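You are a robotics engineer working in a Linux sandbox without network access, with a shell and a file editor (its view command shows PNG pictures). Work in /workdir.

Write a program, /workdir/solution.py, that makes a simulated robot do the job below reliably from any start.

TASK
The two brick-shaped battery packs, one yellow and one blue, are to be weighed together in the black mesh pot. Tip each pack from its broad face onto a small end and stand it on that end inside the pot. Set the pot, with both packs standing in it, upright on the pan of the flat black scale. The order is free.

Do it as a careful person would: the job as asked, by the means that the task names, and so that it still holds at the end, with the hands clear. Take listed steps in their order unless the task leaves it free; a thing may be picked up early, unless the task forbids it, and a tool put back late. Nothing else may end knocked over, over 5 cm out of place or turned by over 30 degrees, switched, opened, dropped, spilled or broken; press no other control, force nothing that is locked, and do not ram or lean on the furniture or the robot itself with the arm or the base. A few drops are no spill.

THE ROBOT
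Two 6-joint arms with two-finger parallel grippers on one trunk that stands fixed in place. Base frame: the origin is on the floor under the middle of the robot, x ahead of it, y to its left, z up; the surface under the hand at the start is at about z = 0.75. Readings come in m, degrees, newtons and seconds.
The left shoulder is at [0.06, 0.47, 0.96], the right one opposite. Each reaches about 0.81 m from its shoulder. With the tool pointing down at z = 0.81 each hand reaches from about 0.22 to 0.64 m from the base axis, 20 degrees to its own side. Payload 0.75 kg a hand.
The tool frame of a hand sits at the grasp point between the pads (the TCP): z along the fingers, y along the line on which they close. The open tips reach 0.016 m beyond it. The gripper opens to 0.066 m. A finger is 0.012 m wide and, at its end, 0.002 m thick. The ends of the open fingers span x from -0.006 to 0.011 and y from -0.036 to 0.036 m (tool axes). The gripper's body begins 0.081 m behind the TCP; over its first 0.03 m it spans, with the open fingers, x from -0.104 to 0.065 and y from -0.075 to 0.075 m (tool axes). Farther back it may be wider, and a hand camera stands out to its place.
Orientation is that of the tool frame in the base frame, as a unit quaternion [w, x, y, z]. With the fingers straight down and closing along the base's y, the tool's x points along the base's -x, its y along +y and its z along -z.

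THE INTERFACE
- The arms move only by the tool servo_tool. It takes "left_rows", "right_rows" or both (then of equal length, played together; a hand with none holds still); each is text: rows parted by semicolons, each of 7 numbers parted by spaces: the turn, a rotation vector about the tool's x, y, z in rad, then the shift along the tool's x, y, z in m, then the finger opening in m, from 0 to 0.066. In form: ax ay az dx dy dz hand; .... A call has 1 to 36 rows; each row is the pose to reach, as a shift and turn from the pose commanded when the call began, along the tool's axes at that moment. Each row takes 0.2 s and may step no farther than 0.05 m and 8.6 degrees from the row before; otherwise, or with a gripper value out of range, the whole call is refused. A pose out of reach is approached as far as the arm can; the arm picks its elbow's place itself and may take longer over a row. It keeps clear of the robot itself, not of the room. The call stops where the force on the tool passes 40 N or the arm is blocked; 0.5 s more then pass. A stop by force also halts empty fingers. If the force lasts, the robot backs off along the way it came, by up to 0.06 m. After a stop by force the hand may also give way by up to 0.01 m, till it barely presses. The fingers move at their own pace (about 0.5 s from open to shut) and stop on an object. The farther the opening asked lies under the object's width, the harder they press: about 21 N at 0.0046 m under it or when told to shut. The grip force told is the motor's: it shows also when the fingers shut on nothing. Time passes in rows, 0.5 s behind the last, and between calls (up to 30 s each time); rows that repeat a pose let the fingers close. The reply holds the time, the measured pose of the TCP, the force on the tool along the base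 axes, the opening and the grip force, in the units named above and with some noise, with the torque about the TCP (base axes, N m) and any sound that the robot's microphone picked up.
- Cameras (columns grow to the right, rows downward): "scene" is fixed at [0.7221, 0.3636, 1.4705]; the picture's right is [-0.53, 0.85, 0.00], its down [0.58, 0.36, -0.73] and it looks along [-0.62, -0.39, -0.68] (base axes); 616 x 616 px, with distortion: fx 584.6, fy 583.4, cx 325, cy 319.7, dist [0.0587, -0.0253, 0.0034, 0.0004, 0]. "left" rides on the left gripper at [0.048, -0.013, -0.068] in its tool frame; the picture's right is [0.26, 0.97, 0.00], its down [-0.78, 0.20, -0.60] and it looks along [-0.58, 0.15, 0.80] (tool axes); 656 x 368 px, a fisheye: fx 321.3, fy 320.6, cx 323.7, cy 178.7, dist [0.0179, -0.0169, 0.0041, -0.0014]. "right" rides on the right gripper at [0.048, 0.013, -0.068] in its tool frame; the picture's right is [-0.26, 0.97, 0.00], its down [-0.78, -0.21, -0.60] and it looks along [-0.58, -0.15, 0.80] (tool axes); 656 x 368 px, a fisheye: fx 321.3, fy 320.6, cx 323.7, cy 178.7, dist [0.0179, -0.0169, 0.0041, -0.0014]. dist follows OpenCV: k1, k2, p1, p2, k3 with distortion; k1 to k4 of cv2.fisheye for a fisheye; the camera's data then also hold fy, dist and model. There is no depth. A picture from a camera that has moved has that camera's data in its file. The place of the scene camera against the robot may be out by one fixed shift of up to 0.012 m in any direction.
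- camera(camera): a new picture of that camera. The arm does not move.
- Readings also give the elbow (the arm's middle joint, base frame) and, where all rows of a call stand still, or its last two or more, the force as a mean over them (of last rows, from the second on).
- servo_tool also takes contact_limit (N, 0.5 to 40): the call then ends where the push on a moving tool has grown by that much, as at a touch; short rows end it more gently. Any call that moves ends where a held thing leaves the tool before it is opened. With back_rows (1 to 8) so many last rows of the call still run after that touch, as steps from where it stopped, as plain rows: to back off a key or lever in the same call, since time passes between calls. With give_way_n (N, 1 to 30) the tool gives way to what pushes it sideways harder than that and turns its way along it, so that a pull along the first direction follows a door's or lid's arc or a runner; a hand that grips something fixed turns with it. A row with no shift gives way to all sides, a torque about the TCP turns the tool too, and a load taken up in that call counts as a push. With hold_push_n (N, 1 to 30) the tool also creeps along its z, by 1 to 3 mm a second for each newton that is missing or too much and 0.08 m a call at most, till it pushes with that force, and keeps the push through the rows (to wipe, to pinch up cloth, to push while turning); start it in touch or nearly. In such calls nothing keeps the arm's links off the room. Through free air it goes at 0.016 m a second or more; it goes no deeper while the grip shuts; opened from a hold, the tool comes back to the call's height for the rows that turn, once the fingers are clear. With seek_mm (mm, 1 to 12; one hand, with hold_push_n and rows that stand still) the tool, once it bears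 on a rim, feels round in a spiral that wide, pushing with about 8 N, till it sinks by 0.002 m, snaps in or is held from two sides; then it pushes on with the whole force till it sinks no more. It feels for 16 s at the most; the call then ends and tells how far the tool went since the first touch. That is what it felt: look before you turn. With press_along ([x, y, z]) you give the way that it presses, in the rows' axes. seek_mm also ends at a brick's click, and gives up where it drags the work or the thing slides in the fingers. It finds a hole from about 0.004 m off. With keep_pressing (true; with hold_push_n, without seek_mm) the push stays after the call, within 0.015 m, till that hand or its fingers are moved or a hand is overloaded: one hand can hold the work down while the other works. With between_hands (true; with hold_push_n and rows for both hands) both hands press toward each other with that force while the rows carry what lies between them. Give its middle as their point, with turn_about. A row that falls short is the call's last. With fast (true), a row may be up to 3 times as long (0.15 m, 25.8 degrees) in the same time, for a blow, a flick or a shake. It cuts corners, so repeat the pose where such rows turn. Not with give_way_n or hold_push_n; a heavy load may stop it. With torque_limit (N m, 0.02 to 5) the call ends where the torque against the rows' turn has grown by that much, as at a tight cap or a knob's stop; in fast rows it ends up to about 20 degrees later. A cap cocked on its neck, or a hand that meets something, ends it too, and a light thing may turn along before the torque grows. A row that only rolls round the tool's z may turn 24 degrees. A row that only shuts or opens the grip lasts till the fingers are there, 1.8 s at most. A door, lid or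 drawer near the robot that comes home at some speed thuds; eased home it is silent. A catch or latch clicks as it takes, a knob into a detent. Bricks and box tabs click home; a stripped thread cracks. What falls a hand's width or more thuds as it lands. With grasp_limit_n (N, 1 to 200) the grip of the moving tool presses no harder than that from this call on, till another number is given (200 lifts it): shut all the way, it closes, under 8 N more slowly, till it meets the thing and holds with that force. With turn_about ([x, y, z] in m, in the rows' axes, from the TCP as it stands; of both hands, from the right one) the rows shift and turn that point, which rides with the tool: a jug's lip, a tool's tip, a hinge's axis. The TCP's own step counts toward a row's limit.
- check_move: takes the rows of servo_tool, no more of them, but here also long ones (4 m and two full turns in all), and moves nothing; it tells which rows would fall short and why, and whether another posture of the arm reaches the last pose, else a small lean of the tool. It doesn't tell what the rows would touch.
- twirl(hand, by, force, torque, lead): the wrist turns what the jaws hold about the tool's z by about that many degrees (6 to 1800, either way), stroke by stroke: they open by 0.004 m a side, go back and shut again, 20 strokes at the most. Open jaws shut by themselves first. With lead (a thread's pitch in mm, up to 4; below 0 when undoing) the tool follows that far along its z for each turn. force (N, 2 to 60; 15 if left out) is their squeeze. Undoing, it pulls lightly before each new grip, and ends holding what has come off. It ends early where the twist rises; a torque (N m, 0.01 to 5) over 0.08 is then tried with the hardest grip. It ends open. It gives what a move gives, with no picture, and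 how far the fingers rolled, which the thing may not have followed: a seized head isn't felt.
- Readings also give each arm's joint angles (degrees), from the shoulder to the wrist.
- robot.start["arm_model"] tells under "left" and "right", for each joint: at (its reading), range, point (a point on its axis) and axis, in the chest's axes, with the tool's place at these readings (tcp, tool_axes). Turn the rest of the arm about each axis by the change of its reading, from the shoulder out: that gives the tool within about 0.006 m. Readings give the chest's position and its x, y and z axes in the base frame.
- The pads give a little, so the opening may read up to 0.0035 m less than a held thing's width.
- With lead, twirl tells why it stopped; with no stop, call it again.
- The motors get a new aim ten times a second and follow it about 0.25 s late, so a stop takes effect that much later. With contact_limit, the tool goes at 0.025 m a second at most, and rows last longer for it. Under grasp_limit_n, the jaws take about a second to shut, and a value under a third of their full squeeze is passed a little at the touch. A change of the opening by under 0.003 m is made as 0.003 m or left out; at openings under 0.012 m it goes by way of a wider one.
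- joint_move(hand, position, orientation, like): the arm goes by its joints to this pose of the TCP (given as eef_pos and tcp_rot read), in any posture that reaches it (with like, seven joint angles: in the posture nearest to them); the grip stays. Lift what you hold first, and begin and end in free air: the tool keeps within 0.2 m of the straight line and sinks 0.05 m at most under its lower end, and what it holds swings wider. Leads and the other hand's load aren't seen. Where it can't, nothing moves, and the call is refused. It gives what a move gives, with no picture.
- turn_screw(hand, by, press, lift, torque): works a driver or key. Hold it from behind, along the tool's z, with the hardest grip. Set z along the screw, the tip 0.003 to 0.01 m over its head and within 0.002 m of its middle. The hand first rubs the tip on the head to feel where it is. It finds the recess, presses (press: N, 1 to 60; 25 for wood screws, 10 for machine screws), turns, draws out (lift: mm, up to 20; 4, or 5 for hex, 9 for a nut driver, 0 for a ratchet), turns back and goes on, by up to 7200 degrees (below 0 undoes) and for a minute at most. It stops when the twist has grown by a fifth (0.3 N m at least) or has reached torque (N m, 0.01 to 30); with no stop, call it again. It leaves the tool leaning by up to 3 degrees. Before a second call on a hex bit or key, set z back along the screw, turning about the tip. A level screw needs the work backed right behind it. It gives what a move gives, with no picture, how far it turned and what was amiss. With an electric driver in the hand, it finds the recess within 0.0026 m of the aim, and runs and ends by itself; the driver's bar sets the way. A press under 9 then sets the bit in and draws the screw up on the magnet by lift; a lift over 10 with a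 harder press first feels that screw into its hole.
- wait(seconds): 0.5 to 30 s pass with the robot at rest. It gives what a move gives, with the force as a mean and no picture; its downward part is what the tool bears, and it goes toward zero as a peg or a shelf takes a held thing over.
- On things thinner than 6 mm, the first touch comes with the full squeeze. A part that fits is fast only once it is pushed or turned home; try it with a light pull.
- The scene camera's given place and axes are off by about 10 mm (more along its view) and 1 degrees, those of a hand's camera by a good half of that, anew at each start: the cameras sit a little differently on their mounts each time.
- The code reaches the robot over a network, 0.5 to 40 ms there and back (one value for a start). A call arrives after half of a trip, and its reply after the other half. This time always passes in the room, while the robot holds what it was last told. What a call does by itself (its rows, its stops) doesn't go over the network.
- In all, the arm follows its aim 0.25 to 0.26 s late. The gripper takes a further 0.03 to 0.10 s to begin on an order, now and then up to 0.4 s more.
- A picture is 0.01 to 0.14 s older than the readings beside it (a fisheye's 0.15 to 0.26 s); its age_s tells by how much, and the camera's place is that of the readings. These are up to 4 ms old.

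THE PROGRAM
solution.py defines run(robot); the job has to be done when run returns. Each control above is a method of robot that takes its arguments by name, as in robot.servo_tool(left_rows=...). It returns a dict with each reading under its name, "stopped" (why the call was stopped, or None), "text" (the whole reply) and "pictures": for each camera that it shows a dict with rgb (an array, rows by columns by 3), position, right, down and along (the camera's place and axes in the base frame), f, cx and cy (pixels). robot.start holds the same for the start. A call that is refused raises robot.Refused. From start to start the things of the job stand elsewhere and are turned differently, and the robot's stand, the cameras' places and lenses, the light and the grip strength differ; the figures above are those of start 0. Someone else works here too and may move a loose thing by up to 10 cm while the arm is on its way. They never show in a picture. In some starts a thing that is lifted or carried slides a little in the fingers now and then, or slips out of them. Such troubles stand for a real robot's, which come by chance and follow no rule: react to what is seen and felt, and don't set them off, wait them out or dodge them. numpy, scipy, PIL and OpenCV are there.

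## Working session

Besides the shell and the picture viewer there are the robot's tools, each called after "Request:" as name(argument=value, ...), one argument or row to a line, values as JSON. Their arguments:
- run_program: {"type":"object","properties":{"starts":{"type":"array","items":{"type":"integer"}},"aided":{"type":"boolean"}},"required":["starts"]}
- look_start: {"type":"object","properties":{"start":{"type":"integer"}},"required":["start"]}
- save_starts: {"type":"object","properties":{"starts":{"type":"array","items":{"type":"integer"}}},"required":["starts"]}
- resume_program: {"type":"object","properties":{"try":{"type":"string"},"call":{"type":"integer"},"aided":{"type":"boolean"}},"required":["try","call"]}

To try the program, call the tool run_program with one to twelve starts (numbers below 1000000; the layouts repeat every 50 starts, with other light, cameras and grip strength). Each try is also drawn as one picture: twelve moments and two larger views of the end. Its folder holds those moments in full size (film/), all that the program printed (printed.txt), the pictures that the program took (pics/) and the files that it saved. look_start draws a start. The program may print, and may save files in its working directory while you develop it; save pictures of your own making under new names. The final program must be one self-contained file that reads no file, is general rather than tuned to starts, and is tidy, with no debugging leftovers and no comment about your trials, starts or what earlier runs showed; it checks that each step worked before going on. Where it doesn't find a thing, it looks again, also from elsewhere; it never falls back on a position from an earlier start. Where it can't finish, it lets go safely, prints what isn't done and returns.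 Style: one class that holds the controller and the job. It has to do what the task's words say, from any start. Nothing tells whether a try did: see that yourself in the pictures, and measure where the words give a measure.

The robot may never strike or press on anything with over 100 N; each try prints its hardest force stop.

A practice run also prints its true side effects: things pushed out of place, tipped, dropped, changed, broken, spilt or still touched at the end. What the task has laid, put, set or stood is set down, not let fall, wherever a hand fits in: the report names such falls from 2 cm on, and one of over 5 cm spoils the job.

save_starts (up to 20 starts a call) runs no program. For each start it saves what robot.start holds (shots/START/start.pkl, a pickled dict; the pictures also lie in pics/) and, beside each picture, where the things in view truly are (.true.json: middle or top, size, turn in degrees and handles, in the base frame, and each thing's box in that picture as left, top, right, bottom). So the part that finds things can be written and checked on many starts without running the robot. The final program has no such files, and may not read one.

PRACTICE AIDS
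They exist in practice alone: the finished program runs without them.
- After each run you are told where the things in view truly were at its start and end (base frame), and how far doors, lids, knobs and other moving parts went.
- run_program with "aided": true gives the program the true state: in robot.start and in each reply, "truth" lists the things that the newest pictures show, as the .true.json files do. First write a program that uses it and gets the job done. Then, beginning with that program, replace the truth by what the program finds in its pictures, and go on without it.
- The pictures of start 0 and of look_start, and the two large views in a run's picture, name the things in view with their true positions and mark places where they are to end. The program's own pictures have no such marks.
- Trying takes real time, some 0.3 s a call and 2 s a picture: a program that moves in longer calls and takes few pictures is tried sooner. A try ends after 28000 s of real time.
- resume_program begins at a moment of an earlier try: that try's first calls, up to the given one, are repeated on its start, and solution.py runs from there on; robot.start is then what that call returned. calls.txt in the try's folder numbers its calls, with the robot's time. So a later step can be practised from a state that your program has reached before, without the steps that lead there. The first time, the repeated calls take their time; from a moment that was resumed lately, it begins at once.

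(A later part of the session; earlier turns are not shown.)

Request:
run_program(
  starts=[1002,1008,1011,1014,1019,1022,1025,1030,1033,1036,1043,1047],
)

```text
start 1002: the program ran to its end; ended at 528 s after 256 calls; force stops 0; side effects: none; picture: runs/037_start1002/film.png
truly, at the start (base frame, m): yellow battery pack middle [0.346, -0.418, 0.76], turned -137.0 degrees; pen pot top [0.354, 0.183, 0.754], turned 15.0 degrees; blue battery pack middle [0.301, 0.342, 0.76], turned 93.0 degrees; pen pot middle [0.354, 0.183, 0.799], turned 15.0 degrees; parts scale pan top [0.368, -0.12, 0.768], turned -90.0 degrees; brushless motor middle [0.498, 0.168, 0.762], turned -70.0 degrees; brushless motor middle [0.512, 0.119, 0.762], turned -25.0 degrees; brushless motor middle [0.549, 0.166, 0.762], turned 60.0 degrees; brushless motor middle [0.531, 0.074, 0.762], turned -170.0 degrees; parts scale tare button middle [0.264, -0.175, 0.769], slid to -0.0 (shut 0.0, open 0.002); parts scale middle [0.35, -0.12, 0.759], turned -90.0 degrees; orange propeller middle [0.505, 0.025, 0.753], turned -62.0 degrees; insulating tape middle [0.632, 0.275, 0.759], turned -90.0 degrees; wireless mouse middle [0.614, 0.357, 0.765], turned -87.0 degrees; steel parts dish middle [0.638, 0.1, 0.771], turned -90.0 degrees; keypad enter key middle [0.584, 0.401, 0.756], slid to -0.0 (shut 0.0, open 0.001)
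truly, at the end (base frame, m): yellow battery pack middle [0.387, -0.132, 0.807], turned -154.0 degrees; pen pot top [0.372, -0.12, 0.772], turned -83.0 degrees; blue battery pack middle [0.359, -0.108, 0.807], turned -154.0 degrees; pen pot middle [0.372, -0.12, 0.817], turned -83.0 degrees; parts scale pan top [0.368, -0.12, 0.768], turned -90.0 degrees; drone frame middle [0.365, 0.687, 0.78], turned -90.0 degrees; parts scale tare button middle [0.264, -0.175, 0.769], slid to -0.0 (shut 0.0, open 0.002); parts scale middle [0.35, -0.12, 0.759], turned -90.0 degrees; brushless motor middle [0.498, 0.168, 0.762], turned -70.0 degrees
truly, parts that move: parts scale tare button slides from 0 (shut) to 2 (open) mm: -0 at the start, -0 to -0 on the way, -0 at the end; keypad enter key slides from 0 (shut) to 1 (open) mm: -0 at the start, -0 to -0 on the way, -0 at the end; mouse menu button slides from 0 (shut) to 1 (open) mm: -0 at the start, -0 to -0 on the way, -0 at the end; mouse main button slides from 0 (shut) to 1 (open) mm: -0 at the start, -0 to -0 on the way, -0 at the end; throttle dial turns from 0 (shut) to 180 (open) degrees: 0 at the start, 0 to 0 on the way, 0 at the end; printer door turns from 0 (shut) to 115 (open) degrees: 0 at the start, 0 to 0 on the way, 0 at the end; alcohol spray trigger turns from 0 (shut) to 20 (open) degrees: -0 at the start, -0 to -0 on the way, -0 at the end; keypad point key slides from 0 (shut) to 1 (open) mm: -0 at the start, -0 to -0 on the way, -0 at the end
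Setback: the pot hangs badly in the fingers
Setback: the yellow has been moved
Setback: stopped in row 8 (right hand): the held thing left the tool; the commanded pose is now the measured one
Done.

start 1008: the program ran to its end; ended at 414 s after 200 calls; force stops 0; side effects: none; picture: runs/037_start1008/film.png
truly, at the start (base frame, m): yellow battery pack middle [0.31, -0.41, 0.76], turned 137.0 degrees; pen pot top [0.289, 0.145, 0.754], turned -179.0 degrees; blue battery pack middle [0.447, 0.354, 0.76], turned 65.0 degrees; pen pot middle [0.289, 0.145, 0.799], turned -179.0 degrees; parts scale pan top [0.368, -0.12, 0.768], turned -90.0 degrees; parts scale middle [0.35, -0.12, 0.759], turned -90.0 degrees; parts scale tare button middle [0.264, -0.175, 0.769], slid to -0.0 (shut 0.0, open 0.002); brushless motor middle [0.499, 0.168, 0.762], turned -70.0 degrees; brushless motor middle [0.512, 0.119, 0.762], turned -25.0 degrees; brushless motor middle [0.549, 0.166, 0.762], turned 60.0 degrees; brushless motor middle [0.531, 0.074, 0.762], turned -170.0 degrees; orange propeller middle [0.505, 0.025, 0.753], turned -62.0 degrees; orange propeller middle [0.523, -0.023, 0.753], turned 13.0 degrees; steel parts dish middle [0.638, 0.1, 0.771], turned -90.0 degrees; usb stick middle [0.593, -0.005, 0.754], turned -75.0 degrees; insulating tape middle [0.632, 0.275, 0.759], turned -90.0 degrees
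truly, at the end (base frame, m): yellow battery pack middle [0.378, -0.11, 0.807], turned 158.0 degrees; pen pot top [0.388, -0.125, 0.772], turned -143.0 degrees; blue battery pack middle [0.396, -0.136, 0.807], turned 158.0 degrees; pen pot middle [0.388, -0.125, 0.817], turned -143.0 degrees; parts scale pan top [0.368, -0.12, 0.768], turned -90.0 degrees; parts scale tare button middle [0.264, -0.175, 0.769], slid to -0.0 (shut 0.0, open 0.002); keypad zero key middle [0.573, 0.447, 0.755], slid to -0.0 (shut 0.0, open 0.001); right arrow key middle [0.572, 0.481, 0.755], slid to -0.0 (shut 0.0, open 0.001); keypad point key middle [0.574, 0.419, 0.755], slid to -0.0 (shut 0.0, open 0.001); keypad enter key middle [0.584, 0.401, 0.756], slid to -0.0 (shut 0.0, open 0.001); keypad one key middle [0.591, 0.457, 0.756], slid to -0.0 (shut 0.0, open 0.001); keypad two key middle [0.591, 0.439, 0.756], slid to -0.0 (shut 0.0, open 0.001); keypad three key middle [0.592, 0.42, 0.756], slid to -0.0 (shut 0.0, open 0.001); parts scale middle [0.35, -0.12, 0.759], turned -90.0 degrees; keypad four key middle [0.609, 0.458, 0.757], slid to -0.0 (shut 0.0, open 0.001); keypad five key middle [0.609, 0.439, 0.757], slid to -0.0 (shut 0.0, open 0.001)
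truly, parts that move: parts scale tare button slides from 0 (shut) to 2 (open) mm: -0 at the start, -0 to -0 on the way, -0 at the end; keypad enter key slides from 0 (shut) to 1 (open) mm: -0 at the start, -0 to -0 on the way, -0 at the end; mouse menu button slides from 0 (shut) to 1 (open) mm: -0 at the start, -0 to -0 on the way, -0 at the end; mouse main button slides from 0 (shut) to 1 (open) mm: -0 at the start, -0 to -0 on the way, -0 at the end; throttle dial turns from 0 (shut) to 180 (open) degrees: 0 at the start, 0 to 0 on the way, 0 at the end; printer door turns from 0 (shut) to 115 (open) degrees: 0 at the start, 0 to 0 on the way, 0 at the end; alcohol spray trigger turns from 0 (shut) to 20 (open) degrees: -0 at the start, -0 to -0 on the way, -0 at the end; keypad point key slides from 0 (shut) to 1 (open) mm: -0 at the start, -0 to -0 on the way, -0 at the end
Done.

start 1011: the program ran to its end; ended at 428 s after 213 calls; force stops 0; side effects: none; picture: runs/037_start1011/film.png
truly, at the start (base frame, m): yellow battery pack middle [0.469, -0.284, 0.76], turned 80.0 degrees; pen pot top [0.403, 0.227, 0.754], turned -66.0 degrees; blue battery pack middle [0.45, 0.339, 0.76], turned 132.0 degrees; pen pot middle [0.403, 0.227, 0.799], turned -66.0 degrees; parts scale pan top [0.368, -0.07, 0.768], turned -90.0 degrees; brushless motor middle [0.498, 0.218, 0.762], turned -70.0 degrees; parts scale middle [0.35, -0.07, 0.759], turned -90.0 degrees; parts scale tare button middle [0.264, -0.125, 0.769], slid to -0.0 (shut 0.0, open 0.002); brushless motor middle [0.512, 0.169, 0.762], turned -25.0 degrees; brushless motor middle [0.549, 0.216, 0.762], turned 60.0 degrees; brushless motor middle [0.531, 0.124, 0.762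], turned -170.0 degrees; orange propeller middle [0.523, 0.027, 0.753], turned 13.0 degrees; orange propeller middle [0.505, 0.075, 0.753], turned -62.0 degrees; insulating tape middle [0.632, 0.325, 0.759], turned -90.0 degrees; wireless mouse middle [0.614, 0.407, 0.765], turned -87.0 degrees; keypad enter key middle [0.584, 0.451, 0.756], slid to -0.0 (shut 0.0, open 0.001)
truly, at the end (base frame, m): yellow battery pack middle [0.394, -0.081, 0.807], turned 145.0 degrees; pen pot top [0.378, -0.071, 0.772], turned -153.0 degrees; blue battery pack middle [0.364, -0.059, 0.807], turned 145.0 degrees; pen pot middle [0.378, -0.071, 0.817], turned -153.0 degrees; parts scale pan top [0.368, -0.07, 0.768], turned -90.0 degrees; drone frame middle [0.365, 0.737, 0.78], turned -90.0 degrees; brushless motor middle [0.498, 0.218, 0.762], turned -70.0 degrees; parts scale tare button middle [0.264, -0.125, 0.769], slid to -0.0 (shut 0.0, open 0.002); wireless mouse middle [0.614, 0.407, 0.765], turned -87.0 degrees; brushless motor middle [0.512, 0.169, 0.762], turned -25.0 degrees; brushless motor middle [0.549, 0.216, 0.762], turned 60.0 degrees; insulating tape middle [0.632, 0.325, 0.759], turned -90.0 degrees; parts scale middle [0.35, -0.07, 0.759], turned -90.0 degrees; pliers middle [0.583, -0.677, 0.758], turned -22.0 degrees; printer door middle [0.695, -0.572, 0.915], turned to 0.0 degrees (shut 0.0, open 115.0)
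truly, parts that move: parts scale tare button slides from 0 (shut) to 2 (open) mm: -0 at the start, -0 to -0 on the way, -0 at the end; keypad enter key slides from 0 (shut) to 1 (open) mm: -0 at the start, -0 to -0 on the way, -0 at the end; printer door turns from 0 (shut) to 115 (open) degrees: 0 at the start, 0 to 0 on the way, 0 at the end; throttle dial turns from 0 (shut) to 180 (open) degrees: 0 at the start, 0 to 0 on the way, 0 at the end; alcohol spray trigger turns from 0 (shut) to 20 (open) degrees: -0 at the start, -0 to -0 on the way, -0 at the end; keypad point key slides from 0 (shut) to 1 (open) mm: -0 at the start, -0 to -0 on the way, -0 at the end; keypad zero key slides from 0 (shut) to 1 (open) mm: -0 at the start, -0 to -0 on the way, -0 at the end; keypad three key slides from 0 (shut) to 1 (open) mm: -0 at the start, -0 to -0 on the way, -0 at the end
Setback: stopped in row 7 (left hand): the held thing left the tool; the commanded pose is now the measured one
Done.

start 1014: the program ran to its end; ended at 405 s after 192 calls; force stops 0; side effects: none; picture: runs/037_start1014/film.png
truly, at the start (base frame, m): yellow battery pack middle [0.298, -0.255, 0.76], turned 57.0 degrees; pen pot top [0.456, 0.163, 0.754], turned 89.0 degrees; blue battery pack middle [0.276, 0.231, 0.76], turned -160.0 degrees; pen pot middle [0.456, 0.163, 0.799], turned 89.0 degrees; parts scale pan top [0.418, -0.07, 0.768], turned -90.0 degrees; parts scale tare button middle [0.314, -0.125, 0.769], slid to -0.0 (shut 0.0, open 0.002); parts scale middle [0.4, -0.07, 0.759], turned -90.0 degrees; brushless motor middle [0.549, 0.218, 0.762], turned -70.0 degrees; brushless motor middle [0.562, 0.169, 0.762], turned -25.0 degrees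; brushless motor middle [0.599, 0.216, 0.762], turned 60.0 degrees; brushless motor middle [0.581, 0.124, 0.762], turned -170.0 degrees; orange propeller middle [0.555, 0.075, 0.753], turned -62.0 degrees; insulating tape middle [0.682, 0.325, 0.759], turned -90.0 degrees; orange propeller middle [0.573, 0.027, 0.753], turned 13.0 degrees; wireless mouse middle [0.664, 0.407, 0.765], turned -87.0 degrees; steel parts dish middle [0.688, 0.15, 0.771], turned -90.0 degrees
truly, at the end (base frame, m): yellow battery pack middle [0.43, -0.077, 0.807], turned 165.0 degrees; pen pot top [0.416, -0.066, 0.772], turned 47.0 degrees; blue battery pack middle [0.401, -0.058, 0.807], turned -15.0 degrees; pen pot middle [0.416, -0.066, 0.817], turned 47.0 degrees; parts scale pan top [0.418, -0.07, 0.768], turned -90.0 degrees; parts scale tare button middle [0.314, -0.125, 0.769], slid to -0.0 (shut 0.0, open 0.002); brushless motor middle [0.549, 0.218, 0.762], turned -70.0 degrees; brushless motor middle [0.562, 0.169, 0.762], turned -25.0 degrees
truly, parts that move: parts scale tare button slides from 0 (shut) to 2 (open) mm: -0 at the start, -0 to -0 on the way, -0 at the end; printer door turns from 0 (shut) to 115 (open) degrees: 0 at the start, 0 to 0 on the way, 0 at the end; throttle dial turns from 0 (shut) to 180 (open) degrees: 0 at the start, 0 to 0 on the way, 0 at the end; keypad point key slides from 0 (shut) to 1 (open) mm: -0 at the start, -0 to -0 on the way, -0 at the end; keypad enter key slides from 0 (shut) to 1 (open) mm: -0 at the start, -0 to -0 on the way, -0 at the end; keypad zero key slides from 0 (shut) to 1 (open) mm: -0 at the start, -0 to -0 on the way, -0 at the end; right arrow key slides from 0 (shut) to 1 (open) mm: -0 at the start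, -0 to -0 on the way, -0 at the end; mouse main button slides from 0 (shut) to 1 (open) mm: -0 at the start, -0 to -0 on the way, -0 at the end
Done.

start 1019: the program ran to its end; ended at 403 s after 195 calls; force stops 0; side effects: none; picture: runs/037_start1019/film.png
truly, at the start (base frame, m): yellow battery pack middle [0.308, -0.375, 0.76], turned 158.0 degrees; pen pot top [0.256, 0.133, 0.754], turned -53.0 degrees; blue battery pack middle [0.271, 0.263, 0.76], turned 95.0 degrees; pen pot middle [0.256, 0.133, 0.799], turned -53.0 degrees; parts scale pan top [0.368, -0.07, 0.768], turned -90.0 degrees; parts scale tare button middle [0.264, -0.125, 0.769], slid to -0.0 (shut 0.0, open 0.002); parts scale middle [0.35, -0.07, 0.759], turned -90.0 degrees; brushless motor middle [0.512, 0.169, 0.762], turned -25.0 degrees; brushless motor middle [0.499, 0.218, 0.762], turned -70.0 degrees; orange propeller middle [0.505, 0.075, 0.753], turned -62.0 degrees; brushless motor middle [0.531, 0.124, 0.762], turned -170.0 degrees; orange propeller middle [0.523, 0.027, 0.753], turned 13.0 degrees; brushless motor middle [0.549, 0.216, 0.762], turned 60.0 degrees; usb stick middle [0.593, 0.045, 0.754], turned -75.0 degrees; steel parts dish middle [0.638, 0.15, 0.771], turned -90.0 degrees; throttle dial middle [0.682, -0.176, 0.787], turned to 0.0 degrees (shut 0.0, open 180.0)
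truly, at the end (base frame, m): yellow battery pack middle [0.376, -0.081, 0.807], turned 159.0 degrees; pen pot top [0.364, -0.068, 0.772], turned -127.0 degrees; blue battery pack middle [0.352, -0.057, 0.807], turned 159.0 degrees; pen pot middle [0.364, -0.068, 0.817], turned -127.0 degrees; parts scale pan top [0.368, -0.07, 0.768], turned -90.0 degrees; parts scale tare button middle [0.264, -0.125, 0.769], slid to -0.0 (shut 0.0, open 0.002); brushless motor middle [0.499, 0.218, 0.762], turned -70.0 degrees; brushless motor middle [0.512, 0.169, 0.762], turned -25.0 degrees; brushless motor middle [0.549, 0.216, 0.762], turned 60.0 degrees; parts scale middle [0.35, -0.07, 0.759], turned -90.0 degrees; printer door middle [0.695, -0.572, 0.915], turned to 0.0 degrees (shut 0.0, open 115.0); pliers middle [0.583, -0.678, 0.758], turned -22.0 degrees
truly, parts that move: parts scale tare button slides from 0 (shut) to 2 (open) mm: -0 at the start, -0 to -0 on the way, -0 at the end; throttle dial turns from 0 (shut) to 180 (open) degrees: 0 at the start, 0 to 0 on the way, 0 at the end; printer door turns from 0 (shut) to 115 (open) degrees: 0 at the start, 0 to 0 on the way, 0 at the end; alcohol spray trigger turns from 0 (shut) to 20 (open) degrees: -0 at the start, -0 to -0 on the way, -0 at the end; keypad point key slides from 0 (shut) to 1 (open) mm: -0 at the start, -0 to -0 on the way, -0 at the end; keypad enter key slides from 0 (shut) to 1 (open) mm: -0 at the start, -0 to -0 on the way, -0 at the end; keypad zero key slides from 0 (shut) to 1 (open) mm: -0 at the start, -0 to -0 on the way, -0 at the end; keypad three key slides from 0 (shut) to 1 (open) mm: -0 at the start, -0 to -0 on the way, -0 at the end
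Done.

start 1022: the program ran to its end; ended at 505 s after 252 calls; force stops 0; side effects: none; picture: runs/037_start1022/film.png
truly, at the start (base frame, m): yellow battery pack middle [0.305, -0.317, 0.76], turned 42.0 degrees; pen pot top [0.367, 0.085, 0.754], turned -62.0 degrees; blue battery pack middle [0.432, 0.302, 0.76], turned -148.0 degrees; pen pot middle [0.367, 0.085, 0.799], turned -62.0 degrees; parts scale pan top [0.418, -0.17, 0.768], turned -90.0 degrees; parts scale middle [0.4, -0.17, 0.759], turned -90.0 degrees; parts scale tare button middle [0.314, -0.225, 0.769], slid to -0.0 (shut 0.0, open 0.002); orange propeller middle [0.555, -0.025, 0.753], turned -62.0 degrees; orange propeller middle [0.573, -0.073, 0.753], turned 13.0 degrees; brushless motor middle [0.562, 0.069, 0.762], turned -25.0 degrees; brushless motor middle [0.581, 0.024, 0.762], turned -170.0 degrees; brushless motor middle [0.548, 0.118, 0.762], turned -70.0 degrees; usb stick middle [0.643, -0.055, 0.754], turned -75.0 degrees; brushless motor middle [0.599, 0.116, 0.762], turned 60.0 degrees
truly, at the end (base frame, m): yellow battery pack middle [0.405, -0.151, 0.807], turned 0.0 degrees; blue battery pack middle [0.425, -0.18, 0.807], turned 0.0 degrees; pen pot middle [0.415, -0.168, 0.817], turned -126.0 degrees; vented cover middle [0.419, 0.621, 0.796], turned -90.0 degrees; parts scale tare button middle [0.314, -0.225, 0.769], slid to -0.0 (shut 0.0, open 0.002); drone frame middle [0.415, 0.637, 0.78], turned -90.0 degrees; parts scale middle [0.4, -0.17, 0.759], turned -90.0 degrees; down arrow key middle [0.621, 0.45, 0.755], slid to -0.0 (shut 0.0, open 0.001); right arrow key middle [0.622, 0.431, 0.755], slid to -0.0 (shut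 0.0, open 0.001); keypad zero key middle [0.623, 0.397, 0.755], slid to -0.0 (shut 0.0, open 0.001); keypad point key middle [0.624, 0.37, 0.755], slid to -0.0 (shut 0.0, open 0.001); keypad one key middle [0.641, 0.407, 0.756], slid to -0.0 (shut 0.0, open 0.001); keypad enter key middle [0.634, 0.351, 0.756], slid to -0.0 (shut 0.0, open 0.001); keypad two key middle [0.641, 0.389, 0.756], slid to -0.0 (shut 0.0, open 0.001); keypad three key middle [0.642, 0.37, 0.756], slid to -0.0 (shut 0.0, open 0.001)
truly, parts that move: parts scale tare button slides from 0 (shut) to 2 (open) mm: -0 at the start, -0 to -0 on the way, -0 at the end; keypad enter key slides from 0 (shut) to 1 (open) mm: -0 at the start, -0 to -0 on the way, -0 at the end; keypad point key slides from 0 (shut) to 1 (open) mm: -0 at the start, -0 to -0 on the way, -0 at the end; keypad three key slides from 0 (shut) to 1 (open) mm: -0 at the start, -0 to -0 on the way, -0 at the end; mouse menu button slides from 0 (shut) to 1 (open) mm: -0 at the start, -0 to -0 on the way, -0 at the end; throttle dial turns from 0 (shut) to 180 (open) degrees: 0 at the start, 0 to 0 on the way, 0 at the end; printer door turns from 0 (shut) to 115 (open) degrees: 0 at the start, 0 to 0 on the way, 0 at the end; keypad zero key slides from 0 (shut) to 1 (open) mm: -0 at the start, -0 to -0 on the way, -0 at the end
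Setback: the pot hangs badly in the fingers
Setback: stopped in row 6 (left hand): the held thing left the tool; the commanded pose is now the measured one
Done.

start 1025: the program ran to its end; ended at 457 s after 220 calls; force stops 0; side effects: none; picture: runs/037_start1025/film.png
truly, at the start (base frame, m): yellow battery pack middle [0.321, -0.302, 0.76], turned -44.0 degrees; pen pot top [0.367, 0.143, 0.754], turned 107.0 degrees; blue battery pack middle [0.397, 0.359, 0.76], turned -58.0 degrees; pen pot middle [0.367, 0.143, 0.799], turned 107.0 degrees; parts scale pan top [0.368, -0.12, 0.768], turned -90.0 degrees; parts scale middle [0.35, -0.12, 0.759], turned -90.0 degrees; parts scale tare button middle [0.264, -0.175, 0.769], slid to -0.0 (shut 0.0, open 0.002); orange propeller middle [0.523, -0.023, 0.753], turned 13.0 degrees; orange propeller middle [0.505, 0.025, 0.753], turned -62.0 degrees; brushless motor middle [0.498, 0.168, 0.762], turned -70.0 degrees; brushless motor middle [0.512, 0.119, 0.762], turned -25.0 degrees; brushless motor middle [0.531, 0.074, 0.762], turned -170.0 degrees; brushless motor middle [0.549, 0.166, 0.762], turned 60.0 degrees; usb stick middle [0.593, -0.005, 0.754], turned -75.0 degrees; insulating tape middle [0.632, 0.275, 0.759], turned -90.0 degrees; wireless mouse middle [0.614, 0.357, 0.765], turned -87.0 degrees
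truly, at the end (base frame, m): yellow battery pack middle [0.381, -0.127, 0.807], turned 137.0 degrees; pen pot top [0.368, -0.118, 0.772], turned 36.0 degrees; blue battery pack middle [0.354, -0.106, 0.807], turned 137.0 degrees; pen pot middle [0.368, -0.118, 0.817], turned 36.0 degrees; parts scale pan top [0.368, -0.12, 0.768], turned -90.0 degrees; parts scale tare button middle [0.264, -0.175, 0.769], slid to -0.0 (shut 0.0, open 0.002); keypad zero key middle [0.573, 0.447, 0.755], slid to -0.0 (shut 0.0, open 0.001); keypad point key middle [0.574, 0.42, 0.755], slid to -0.0 (shut 0.0, open 0.001); right arrow key middle [0.572, 0.481, 0.755], slid to -0.0 (shut 0.0, open 0.001); down arrow key middle [0.571, 0.5, 0.755], slid to -0.0 (shut 0.0, open 0.001); left arrow key middle [0.57, 0.518, 0.755], slid to -0.0 (shut 0.0, open 0.001); keypad enter key middle [0.584, 0.401, 0.756], slid to -0.0 (shut 0.0, open 0.001); keypad one key middle [0.591, 0.457, 0.756], slid to -0.0 (shut 0.0, open 0.001); keypad two key middle [0.591, 0.439, 0.756], slid to -0.0 (shut 0.0, open 0.001); keypad three key middle [0.592, 0.42, 0.756], slid to -0.0 (shut 0.0, open 0.001); up arrow key middle [0.589, 0.5, 0.756], slid to -0.0 (shut 0.0, open 0.001)
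truly, parts that move: parts scale tare button slides from 0 (shut) to 2 (open) mm: -0 at the start, -0 to -0 on the way, -0 at the end; keypad enter key slides from 0 (shut) to 1 (open) mm: -0 at the start, -0 to -0 on the way, -0 at the end; mouse menu button slides from 0 (shut) to 1 (open) mm: -0 at the start, -0 to -0 on the way, -0 at the end; throttle dial turns from 0 (shut) to 180 (open) degrees: 0 at the start, 0 to 0 on the way, 0 at the end; printer door turns from 0 (shut) to 115 (open) degrees: 0 at the start, 0 to 0 on the way, 0 at the end; alcohol spray trigger turns from 0 (shut) to 20 (open) degrees: -0 at the start, -0 to -0 on the way, -0 at the end; keypad point key slides from 0 (shut) to 1 (open) mm: -0 at the start, -0 to -0 on the way, -0 at the end; keypad zero key slides from 0 (shut) to 1 (open) mm: -0 at the start, -0 to -0 on the way, -0 at the end
Setback: the pot isn't where it was
Setback: stopped in row 7 (left hand): the held thing left the tool; the commanded pose is now the measured one
Done.

start 1030: the program ran to its end; ended at 2378 s after 1307 calls; force stops 0; side effects: none; picture: runs/037_start1030/film.png
truly, at the start (base frame, m): yellow battery pack middle [0.58, -0.26, 0.76], turned 52.0 degrees; blue battery pack middle [0.38, 0.278, 0.76], turned 92.0 degrees; pen pot middle [0.551, 0.225, 0.799], turned -25.0 degrees; parts scale pan top [0.518, -0.07, 0.768], turned -90.0 degrees; parts scale tare button middle [0.414, -0.125, 0.769], slid to -0.0 (shut 0.0, open 0.002); parts scale middle [0.5, -0.07, 0.759], turned -90.0 degrees; orange propeller middle [0.673, 0.027, 0.753], turned 13.0 degrees; brushless motor middle [0.649, 0.218, 0.762], turned -70.0 degrees; orange propeller middle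 [0.655, 0.075, 0.753], turned -62.0 degrees; brushless motor middle [0.662, 0.169, 0.762], turned -25.0 degrees
truly, at the end (base frame, m): yellow battery pack middle [0.517, -0.057, 0.807], turned -75.0 degrees; pen pot top [0.517, -0.07, 0.772], turned -47.0 degrees; blue battery pack middle [0.503, -0.079, 0.807], turned -76.0 degrees; pen pot middle [0.517, -0.07, 0.817], turned -47.0 degrees; parts scale pan top [0.518, -0.07, 0.768], turned -90.0 degrees; parts scale tare button middle [0.414, -0.125, 0.769], slid to -0.0 (shut 0.0, open 0.002); vented cover middle [0.519, 0.72, 0.796], turned -90.0 degrees
truly, parts that move: parts scale tare button slides from 0 (shut) to 2 (open) mm: -0 at the start, -0 to -0 on the way, -0 at the end; printer door turns from 0 (shut) to 115 (open) degrees: 0 at the start, 0 to 0 on the way, 0 at the end; throttle dial turns from 0 (shut) to 180 (open) degrees: 0 at the start, 0 to 0 on the way, 0 at the end; keypad point key slides from 0 (shut) to 1 (open) mm: -0 at the start, -0 to -0 on the way, -0 at the end; keypad enter key slides from 0 (shut) to 1 (open) mm: -0 at the start, -0 to -0 on the way, -0 at the end; keypad zero key slides from 0 (shut) to 1 (open) mm: -0 at the start, -0 to -0 on the way, -0 at the end; keypad three key slides from 0 (shut) to 1 (open) mm: -0 at the start, -0 to -0 on the way, -0 at the end; right arrow key slides from 0 (shut) to 1 (open) mm: -0 at the start, -0 to -0 on the way, -0 at the end
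Setback: stopped in row 11 (right hand): the held thing left the tool; the commanded pose is now the measured one
Setback: the blue isn't where it was
Setback: the yellow has been moved
Setback: the yellow is not to be seen
Setback: the yellow is not to be seen
Setback: the yellow is not to be seen
Setback: the yellow is not to be seen
Setback: the yellow is not to be seen
Setback: the yellow is not to be seen
Setback: the yellow is not to be seen
Setback: the yellow is not to be seen
Setback: the yellow is not to be seen
Setback: the yellow is not to be seen
Not done: the result could not be checked.

start 1033: the program ran to its end; ended at 405 s after 205 calls; force stops 0; side effects: none; picture: runs/037_start1033/film.png
truly, at the start (base frame, m): yellow battery pack middle [0.462, -0.42, 0.76], turned -138.0 degrees; pen pot top [0.329, 0.064, 0.754], turned -97.0 degrees; blue battery pack middle [0.252, 0.164, 0.76], turned -36.0 degrees; pen pot middle [0.329, 0.064, 0.799], turned -97.0 degrees; parts scale pan top [0.368, -0.17, 0.768], turned -90.0 degrees; parts scale middle [0.35, -0.17, 0.759], turned -90.0 degrees; parts scale tare button middle [0.264, -0.225, 0.769], slid to -0.0 (shut 0.0, open 0.002); orange propeller middle [0.523, -0.073, 0.753], turned 13.0 degrees; brushless motor middle [0.498, 0.118, 0.762], turned -70.0 degrees; brushless motor middle [0.512, 0.069, 0.762], turned -25.0 degrees; orange propeller middle [0.505, -0.025, 0.753], turned -62.0 degrees; brushless motor middle [0.531, 0.024, 0.762], turned -170.0 degrees; brushless motor middle [0.549, 0.116, 0.762], turned 60.0 degrees; usb stick middle [0.593, -0.055, 0.754], turned -75.0 degrees; throttle dial middle [0.682, -0.276, 0.787], turned to 0.0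 degrees (shut 0.0, open 180.0); alcohol spray trigger middle [0.754, -0.065, 0.93], turned to -0.0 degrees (shut 0.0, open 20.0)
truly, at the end (base frame, m): yellow battery pack middle [0.389, -0.177, 0.807], turned 173.0 degrees; pen pot top [0.374, -0.163, 0.772], turned -111.0 degrees; blue battery pack middle [0.362, -0.152, 0.807], turned -7.0 degrees; pen pot middle [0.374, -0.163, 0.817], turned -111.0 degrees; parts scale pan top [0.368, -0.17, 0.768], turned -90.0 degrees; vented cover middle [0.369, 0.621, 0.796], turned -90.0 degrees; drone frame middle [0.365, 0.637, 0.78], turned -90.0 degrees; parts scale tare button middle [0.264, -0.225, 0.769], slid to -0.0 (shut 0.0, open 0.002); parts scale middle [0.35, -0.17, 0.759], turned -90.0 degrees; wireless mouse middle [0.614, 0.307, 0.765], turned -87.0 degrees; brushless motor middle [0.498, 0.118, 0.762], turned -70.0 degrees
truly, parts that move: parts scale tare button slides from 0 (shut) to 2 (open) mm: -0 at the start, -0 to -0 on the way, -0 at the end; throttle dial turns from 0 (shut) to 180 (open) degrees: 0 at the start, 0 to 0 on the way, 0 at the end; alcohol spray trigger turns from 0 (shut) to 20 (open) degrees: -0 at the start, -0 to -0 on the way, -0 at the end; keypad enter key slides from 0 (shut) to 1 (open) mm: -0 at the start, -0 to -0 on the way, -0 at the end; keypad point key slides from 0 (shut) to 1 (open) mm: -0 at the start, -0 to -0 on the way, -0 at the end; mouse menu button slides from 0 (shut) to 1 (open) mm: -0 at the start, -0 to -0 on the way, -0 at the end; mouse main button slides from 0 (shut) to 1 (open) mm: -0 at the start, -0 to -0 on the way, -0 at the end; printer door turns from 0 (shut) to 115 (open) degrees: 0 at the start, 0 to 0 on the way, 0 at the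 end
Done.

start 1036: the program ran to its end; ended at 402 s after 204 calls; force stops 0; side effects: none; picture: runs/037_start1036/film.png
truly, at the start (base frame, m): yellow battery pack middle [0.284, -0.385, 0.76], turned 43.0 degrees; pen pot top [0.356, 0.009, 0.754], turned -48.0 degrees; blue battery pack middle [0.349, 0.135, 0.76], turned -84.0 degrees; pen pot middle [0.356, 0.009, 0.799], turned -48.0 degrees; parts scale pan top [0.368, -0.17, 0.768], turned -90.0 degrees; parts scale tare button middle [0.264, -0.225, 0.769], slid to -0.0 (shut 0.0, open 0.002); brushless motor middle [0.499, 0.118, 0.762], turned -70.0 degrees; brushless motor middle [0.512, 0.069, 0.762], turned -25.0 degrees; parts scale middle [0.35, -0.17, 0.759], turned -90.0 degrees; orange propeller middle [0.505, -0.025, 0.753], turned -62.0 degrees; brushless motor middle [0.531, 0.024, 0.762], turned -170.0 degrees; brushless motor middle [0.549, 0.116, 0.762], turned 60.0 degrees; orange propeller middle [0.523, -0.073, 0.753], turned 13.0 degrees; usb stick middle [0.593, -0.055, 0.754], turned -75.0 degrees; steel parts dish middle [0.638, 0.05, 0.771], turned -90.0 degrees; insulating tape middle [0.632, 0.225, 0.759], turned -90.0 degrees
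truly, at the end (base frame, m): yellow battery pack middle [0.385, -0.175, 0.807], turned 57.0 degrees; pen pot top [0.372, -0.165, 0.772], turned -64.0 degrees; blue battery pack middle [0.359, -0.151, 0.807], turned 57.0 degrees; pen pot middle [0.372, -0.165, 0.817], turned -64.0 degrees; parts scale pan top [0.368, -0.17, 0.768], turned -90.0 degrees; parts scale tare button middle [0.264, -0.225, 0.769], slid to -0.0 (shut 0.0, open 0.002); parts scale middle [0.35, -0.17, 0.759], turned -90.0 degrees; brushless motor middle [0.499, 0.118, 0.762], turned -70.0 degrees
truly, parts that move: parts scale tare button slides from 0 (shut) to 2 (open) mm: -0 at the start, -0 to -0 on the way, -0 at the end; mouse menu button slides from 0 (shut) to 1 (open) mm: -0 at the start, -0 to -0 on the way, -0 at the end; mouse main button slides from 0 (shut) to 1 (open) mm: -0 at the start, -0 to -0 on the way, -0 at the end; keypad enter key slides from 0 (shut) to 1 (open) mm: -0 at the start, -0 to -0 on the way, -0 at the end; keypad point key slides from 0 (shut) to 1 (open) mm: -0 at the start, -0 to -0 on the way, -0 at the end; throttle dial turns from 0 (shut) to 180 (open) degrees: 0 at the start, 0 to 0 on the way, 0 at the end; printer door turns from 0 (shut) to 115 (open) degrees: 0 at the start, 0 to 0 on the way, 0 at the end; keypad zero key slides from 0 (shut) to 1 (open) mm: -0 at the start, -0 to -0 on the way, -0 at the end
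Done.

start 1043: the program ran to its end; ended at 597 s after 297 calls; force stops 0; side effects: none; picture: runs/037_start1043/film.png
truly, at the start (base frame, m): yellow battery pack middle [0.474, -0.356, 0.76], turned 72.0 degrees; pen pot top [0.389, 0.133, 0.754], turned -82.0 degrees; blue battery pack middle [0.302, 0.271, 0.76], turned -79.0 degrees; pen pot middle [0.389, 0.133, 0.799], turned -82.0 degrees; parts scale pan top [0.418, -0.17, 0.768], turned -90.0 degrees; parts scale tare button middle [0.314, -0.225, 0.769], slid to -0.0 (shut 0.0, open 0.002); parts scale middle [0.4, -0.17, 0.759], turned -90.0 degrees; brushless motor middle [0.549, 0.118, 0.762], turned -70.0 degrees; brushless motor middle [0.562, 0.069, 0.762], turned -25.0 degrees; brushless motor middle [0.599, 0.116, 0.762], turned 60.0 degrees; brushless motor middle [0.581, 0.024, 0.762], turned -170.0 degrees; orange propeller middle [0.555, -0.025, 0.753], turned -62.0 degrees; orange propeller middle [0.573, -0.073, 0.753], turned 13.0 degrees; insulating tape middle [0.682, 0.225, 0.759], turned -90.0 degrees; wireless mouse middle [0.664, 0.307, 0.765], turned -87.0 degrees; steel parts dish middle [0.688, 0.05, 0.771], turned -90.0 degrees
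truly, at the end (base frame, m): yellow battery pack middle [0.41, -0.158, 0.807], turned 9.0 degrees; blue battery pack middle [0.434, -0.181, 0.807], turned 8.0 degrees; pen pot middle [0.42, -0.171, 0.817], turned -114.0 degrees; parts scale tare button middle [0.314, -0.225, 0.769], slid to -0.0 (shut 0.0, open 0.002); parts scale middle [0.4, -0.17, 0.759], turned -90.0 degrees
truly, parts that move: parts scale tare button slides from 0 (shut) to 2 (open) mm: -0 at the start, -0 to -0 on the way, -0 at the end; keypad point key slides from 0 (shut) to 1 (open) mm: -0 at the start, -0 to -0 on the way, -0 at the end; keypad enter key slides from 0 (shut) to 1 (open) mm: -0 at the start, -0 to -0 on the way, -0 at the end; mouse menu button slides from 0 (shut) to 1 (open) mm: -0 at the start, -0 to -0 on the way, -0 at the end; throttle dial turns from 0 (shut) to 180 (open) degrees: 0 at the start, 0 to 0 on the way, 0 at the end; printer door turns from 0 (shut) to 115 (open) degrees: 0 at the start, 0 to 0 on the way, 0 at the end; keypad zero key slides from 0 (shut) to 1 (open) mm: -0 at the start, -0 to -0 on the way, -0 at the end; right arrow key slides from 0 (shut) to 1 (open) mm: -0 at the start, -0 to -0 on the way, -0 at the end
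Setback: the pot isn't where it was
Setback: stopped in row 6 (right hand): the held thing left the tool; the commanded pose is now the measured one
Setback: stopped in row 5 (right hand): the held thing left the tool; the commanded pose is now the measured one
Setback: stopped in row 6 (right hand): the held thing left the tool; the commanded pose is now the measured one
Done.

start 1047: the program ran to its end; ended at 406 s after 199 calls; force stops 0; side effects: none; picture: runs/037_start1047/film.png
truly, at the start (base frame, m): yellow battery pack middle [0.469, -0.314, 0.76], turned 6.0 degrees; pen pot top [0.322, 0.161, 0.754], turned 161.0 degrees; blue battery pack middle [0.486, 0.348, 0.76], turned 163.0 degrees; pen pot middle [0.322, 0.161, 0.799], turned 161.0 degrees; parts scale pan top [0.418, -0.12, 0.768], turned -90.0 degrees; parts scale middle [0.4, -0.12, 0.759], turned -90.0 degrees; parts scale tare button middle [0.314, -0.175, 0.769], slid to -0.0 (shut 0.0, open 0.002); orange propeller middle [0.573, -0.023, 0.753], turned 13.0 degrees; orange propeller middle [0.555, 0.025, 0.753], turned -62.0 degrees; brushless motor middle [0.549, 0.168, 0.762], turned -70.0 degrees; brushless motor middle [0.562, 0.119, 0.762], turned -25.0 degrees; brushless motor middle [0.581, 0.074, 0.762], turned -170.0 degrees; brushless motor middle [0.599, 0.166, 0.762], turned 60.0 degrees; usb stick middle [0.643, -0.005, 0.754], turned -75.0 degrees; steel parts dish middle [0.688, 0.1, 0.771], turned -90.0 degrees; insulating tape middle [0.682, 0.275, 0.759], turned -90.0 degrees
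truly, at the end (base frame, m): yellow battery pack middle [0.404, -0.104, 0.807], turned -72.0 degrees; pen pot top [0.416, -0.118, 0.772], turned 171.0 degrees; blue battery pack middle [0.43, -0.129, 0.807], turned 108.0 degrees; pen pot middle [0.416, -0.118, 0.817], turned 171.0 degrees; parts scale pan top [0.418, -0.12, 0.768], turned -90.0 degrees; parts scale tare button middle [0.314, -0.175, 0.769], slid to -0.0 (shut 0.0, open 0.002); parts scale middle [0.4, -0.12, 0.759], turned -90.0 degrees; brushless motor middle [0.549, 0.168, 0.762], turned -70.0 degrees
truly, parts that move: parts scale tare button slides from 0 (shut) to 2 (open) mm: -0 at the start, -0 to -0 on the way, -0 at the end; keypad enter key slides from 0 (shut) to 1 (open) mm: -0 at the start, -0 to -0 on the way, -0 at the end; keypad point key slides from 0 (shut) to 1 (open) mm: -0 at the start, -0 to -0 on the way, -0 at the end; throttle dial turns from 0 (shut) to 180 (open) degrees: 0 at the start, 0 to 0 on the way, 0 at the end; printer door turns from 0 (shut) to 115 (open) degrees: 0 at the start, 0 to 0 on the way, 0 at the end; keypad zero key slides from 0 (shut) to 1 (open) mm: -0 at the start, -0 to -0 on the way, -0 at the end; right arrow key slides from 0 (shut) to 1 (open) mm: -0 at the start, -0 to -0 on the way, -0 at the end; keypad two key slides from 0 (shut) to 1 (open) mm: -0 at the start, -0 to -0 on the way, -0 at the end
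Done.
```

View /workdir/runs/037_start1030/film.png

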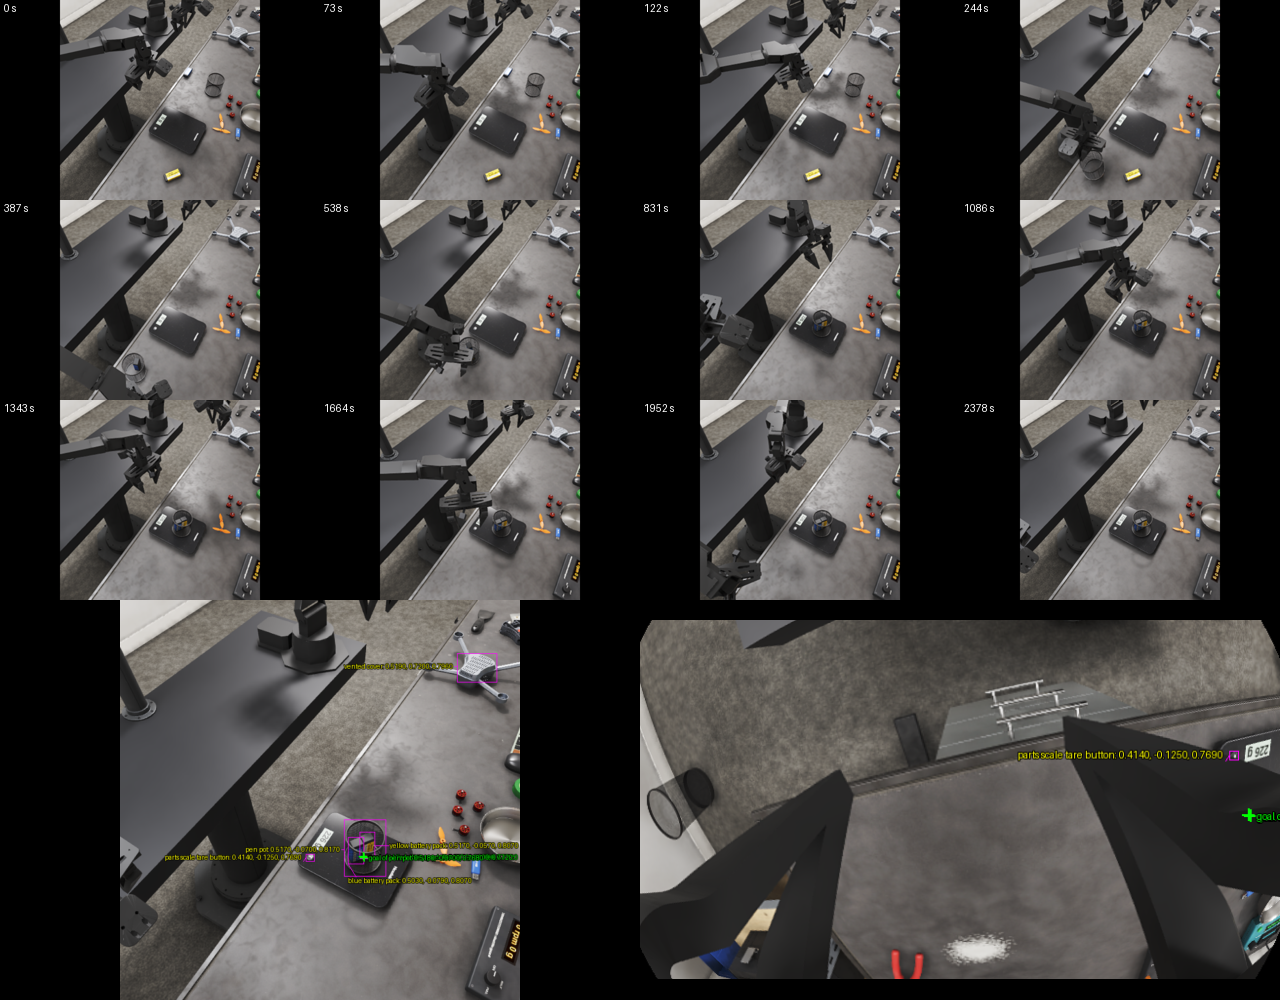

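View /workdir/runs/037_start1008/film.png

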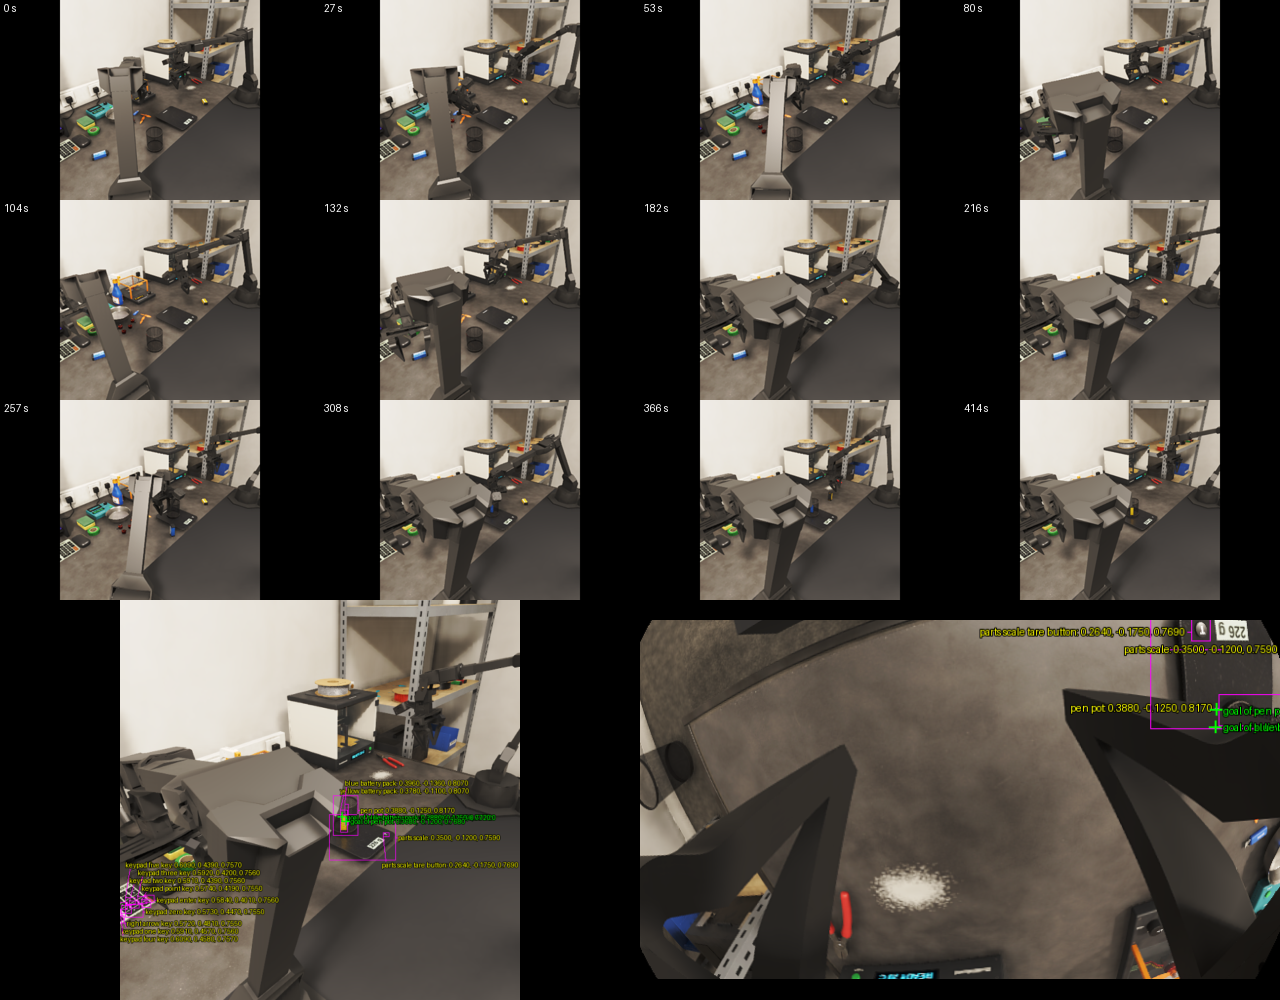

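```bash
cd /workdir; ls runs/037_start1030/pics | grep png | wc -l;  ls runs/037_start1030/pics | grep png | sed -n 28,90p | tr '\n' ' '; echo; sed -n 1,5p runs/037_start1030/calls.txt | cut -c1-200; cat mont.py; cat src/dev.py
```

```text
767
045_left.png 046_right.png 048_left.png 049_right.png 052_left.png 053_right.png 056_left.png 057_right.png 059_left.png 060_right.png 063_left.png 064_right.png 067_left.png 068_right.png 070_left.png 071_right.png 074_left.png 075_right.png 077_left.png 078_right.png 081_left.png 082_right.png 084_left.png 085_right.png 088_left.png 089_right.png 091_left.png 092_right.png 095_left.png 096_right.png 098_left.png 099_right.png 1002_left.png 1003_right.png 1006_left.png 1007_right.png 1009_left.png 1010_right.png 1012_left.png 1013_right.png 1015_left.png 1016_right.png 1018_left.png 1019_right.png 1021_left.png 1022_right.png 1024_left.png 1025_right.png 1027_left.png 1028_right.png 1030_left.png 1031_right.png 1033_left.png 1034_right.png 1036_left.png 1037_right.png 1039_left.png 103_left.png 1040_right.png 1042_left.png 1043_right.png 1045_left.png 1046_right.png 
1 4.2 s servo_tool
2 4.2 s camera
3 4.3 s camera
4 11.7 s servo_tool
5 11.8 s camera
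import sys,glob
from PIL import Image, ImageDraw
def mont(files,out,cols=3,scale=1.0):
    ims=[Image.open(f).convert('RGB') for f in files]
    w=int(max(i.width for i in ims)*scale);h=int(max(i.height for i in ims)*scale)
    W=Image.new('RGB',(w*cols,h*((len(ims)+cols-1)//cols)))
    for k,(i,f) in enumerate(zip(ims,files)):
        i=i.resize((int(i.width*scale),int(i.height*scale)),Image.LANCZOS)
        ImageDraw.Draw(i).text((4,4),'/'.join(f.split('/')[-3::2]),fill=(0,255,0))
        W.paste(i,(w*(k%cols),h*(k//cols)))
    W.save(out)
if __name__=='__main__':
    mont(sys.argv[4:],sys.argv[1],int(sys.argv[2]),float(sys.argv[3]))


import pickle, time, traceback
np.set_printoptions(precision=2, suppress=True, linewidth=200)
class Log:
    def __init__(s): s.views=[];s.things=[];s.truth=None;s.t=0;s.pic=0;s.calls=0;s.moves=[];s.last={}
    def view(s,v):
        v.truth=s.truth;v.n=s.calls;c=copy(v);c.layers=c.clear=None;c.slopes={};s.views.append(c)
        for T in s.truth or []:
            if 'centre' in T:
                k=T['name'] if T['name'] in('pen pot','parts scale','blue battery pack','yellow battery pack') else None
                now=(*T['centre'],T.get('tilt',0));old=s.last.get(k)
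                if k and old and (np.abs(np.subtract(now,old))>[.0025,.0025,.0025,2]).any():print('      TRUE',v.n,k.split()[0],np.int32(np.round(np.array(now[:3])*1000)),'moved',np.int32(np.round(np.subtract(now,old)[:3]*1000)),'tilt',now[3])
                if k and (not old or (np.abs(np.subtract(now,old))>[.0025,.0025,.0025,2]).any()):s.last[k]=now
    def thing(s,name,t,tag='found'):
        full={'pot':'pen pot','scale':'parts scale'}.get(name,name+' battery pack');err=''
        for T in [T for v in sorted(t.views,key=lambda v:-v.n) for T in v.truth or []]:
            if T['name']==full and 'centre' in T:
                c=carry(t.pose,{'pot':(0,0,.049),'scale':(0,0,-.009)}.get(name,(0,0,0)));err='err %s tilt %s'%(np.round((c-T['centre'])*1000,1),T.get('tilt'));break
        print('  #%d t%.0f'%(s.calls,s.t),tag,name,np.int32(t.pose[:3,3]*1000),'up',upright_axis(t.pose),'fit %.2f'%t.fit,err)
        s.things.append((tag,name,t.pose.copy(),t.fit,[v.n for v in t.views]))
    def held(s,name,v,held):
        s.thing(name,SimpleNamespace(pose=v.tool@held,fit=0,views=[v]),'nominal');s.views[-1].held=held.copy();s.views[-1].heldname=name
LOG=Log()
class Spy:
    def __init__(s,r): s.r=r;s.start=r.start;s.Refused=r.Refused
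    def __getattr__(s,k):
        def f(**kw):
            r=getattr(s.r,k)(**kw);LOG.calls+=1;LOG.t=r.get('time_s',LOG.t)
            if k=='camera':LOG.truth=r.get('truth')
            else:LOG.moves.append((LOG.calls,{a:b for a,b in r.items() if a not in('pictures','text','truth')},{h:a.aim.copy() for h,a in LOG.job.arms.items()}))
            return r
        return f
def pad():print(" "*3200+".")
def run(robot):
    job=LOG.job=Job(Spy(robot))
    try: job.run()
    except Exception: traceback.print_exc(file=__import__('sys').stdout)
    for v in LOG.views: place_view(v,job.arms[v.hand])
    print('peak MB',__import__('resource').getrusage(0).ru_maxrss//1024)
    for a in job.arms.values(): a.load=None
    pickle.dump((job.arms,LOG.views,LOG.things,LOG.moves,job.clutter),open('job.pkl','wb'));pad()
```

```bash
cd /workdir && ls runs/037_start1030/pics | grep png | sort -n | awk -F_ '$1>230 && $1<400' | tr '\n' ' '; echo; awk '$1>255 && $1<345 && $4=="camera"{printf "%s@%s ",$1,$2}' runs/037_start1030/calls.txt; cat runs/037_start1030/pics/$(ls runs/037_start1030/pics | grep json | sort -n | sed -n 100p) | head -c 900
```

```text
232_right.png 239_right.png 243_right.png 252_right.png 254_right.png 257_right.png 263_right.png 265_right.png 268_right.png 279_right.png 281_right.png 284_right.png 289_right.png 295_right.png 299_right.png 301_right.png 303_right.png 305_right.png 307_right.png 311_left.png 312_right.png 314_left.png 315_right.png 317_left.png 318_right.png 320_left.png 321_right.png 323_left.png 324_right.png 327_left.png 328_right.png 330_left.png 331_right.png 333_left.png 334_right.png 336_left.png 337_right.png 339_left.png 340_right.png 342_left.png 343_right.png 345_left.png 346_right.png 349_left.png 350_right.png 352_left.png 353_right.png 355_left.png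 356_right.png 358_left.png 359_right.png 361_left.png 362_right.png 364_left.png 365_right.png 367_left.png 368_right.png 371_left.png 372_right.png 374_left.png 375_right.png 377_left.png 378_right.png 380_left.png 381_right.png 383_left.png 384_right.png 386_left.png 387_right.png 389_left.png 390_right.png 392_left.png 393_right.png 396_left.png 397_right.png 399_right.png 
260@529.2 263@539.3 265@542.8 267@549.0 269@555.4 271@560.0 274@571.5 275@571.5 277@579.0 278@579.0 280@583.4 281@583.5 283@587.9 284@588.0 286@594.4 287@594.5 289@599.3 290@599.4 292@603.2 293@603.2 295@606.7 296@606.7 298@610.8 299@610.8 301@615.0 302@615.1 304@620.5 305@620.6 307@624.8 308@624.9 310@630.9 311@631.0 313@635.6 314@635.6 316@639.7 317@639.7 319@647.2 320@647.2 322@651.7 323@651.7 325@656.2 326@656.2 328@662.7 329@662.7 331@667.6 332@667.6 334@671.5 335@671.5 337@674.9 338@675.0 340@679.0 341@679.1 343@683.3 344@683.4 {"position": [0.5018, -0.129, 1.0205], "right": [0.9906, -0.0833, -0.1091], "down": [-0.0416, -0.9399, 0.339], "along": [-0.1307, -0.3312, -0.9344], "f": 321.3, "cx": 323.7, "cy": 178.7, "fy": 320.6, "dist": [0.0179, -0.0169, 0.0041, -0.0014], "model": "fisheye", "age_s": 0.176}
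```

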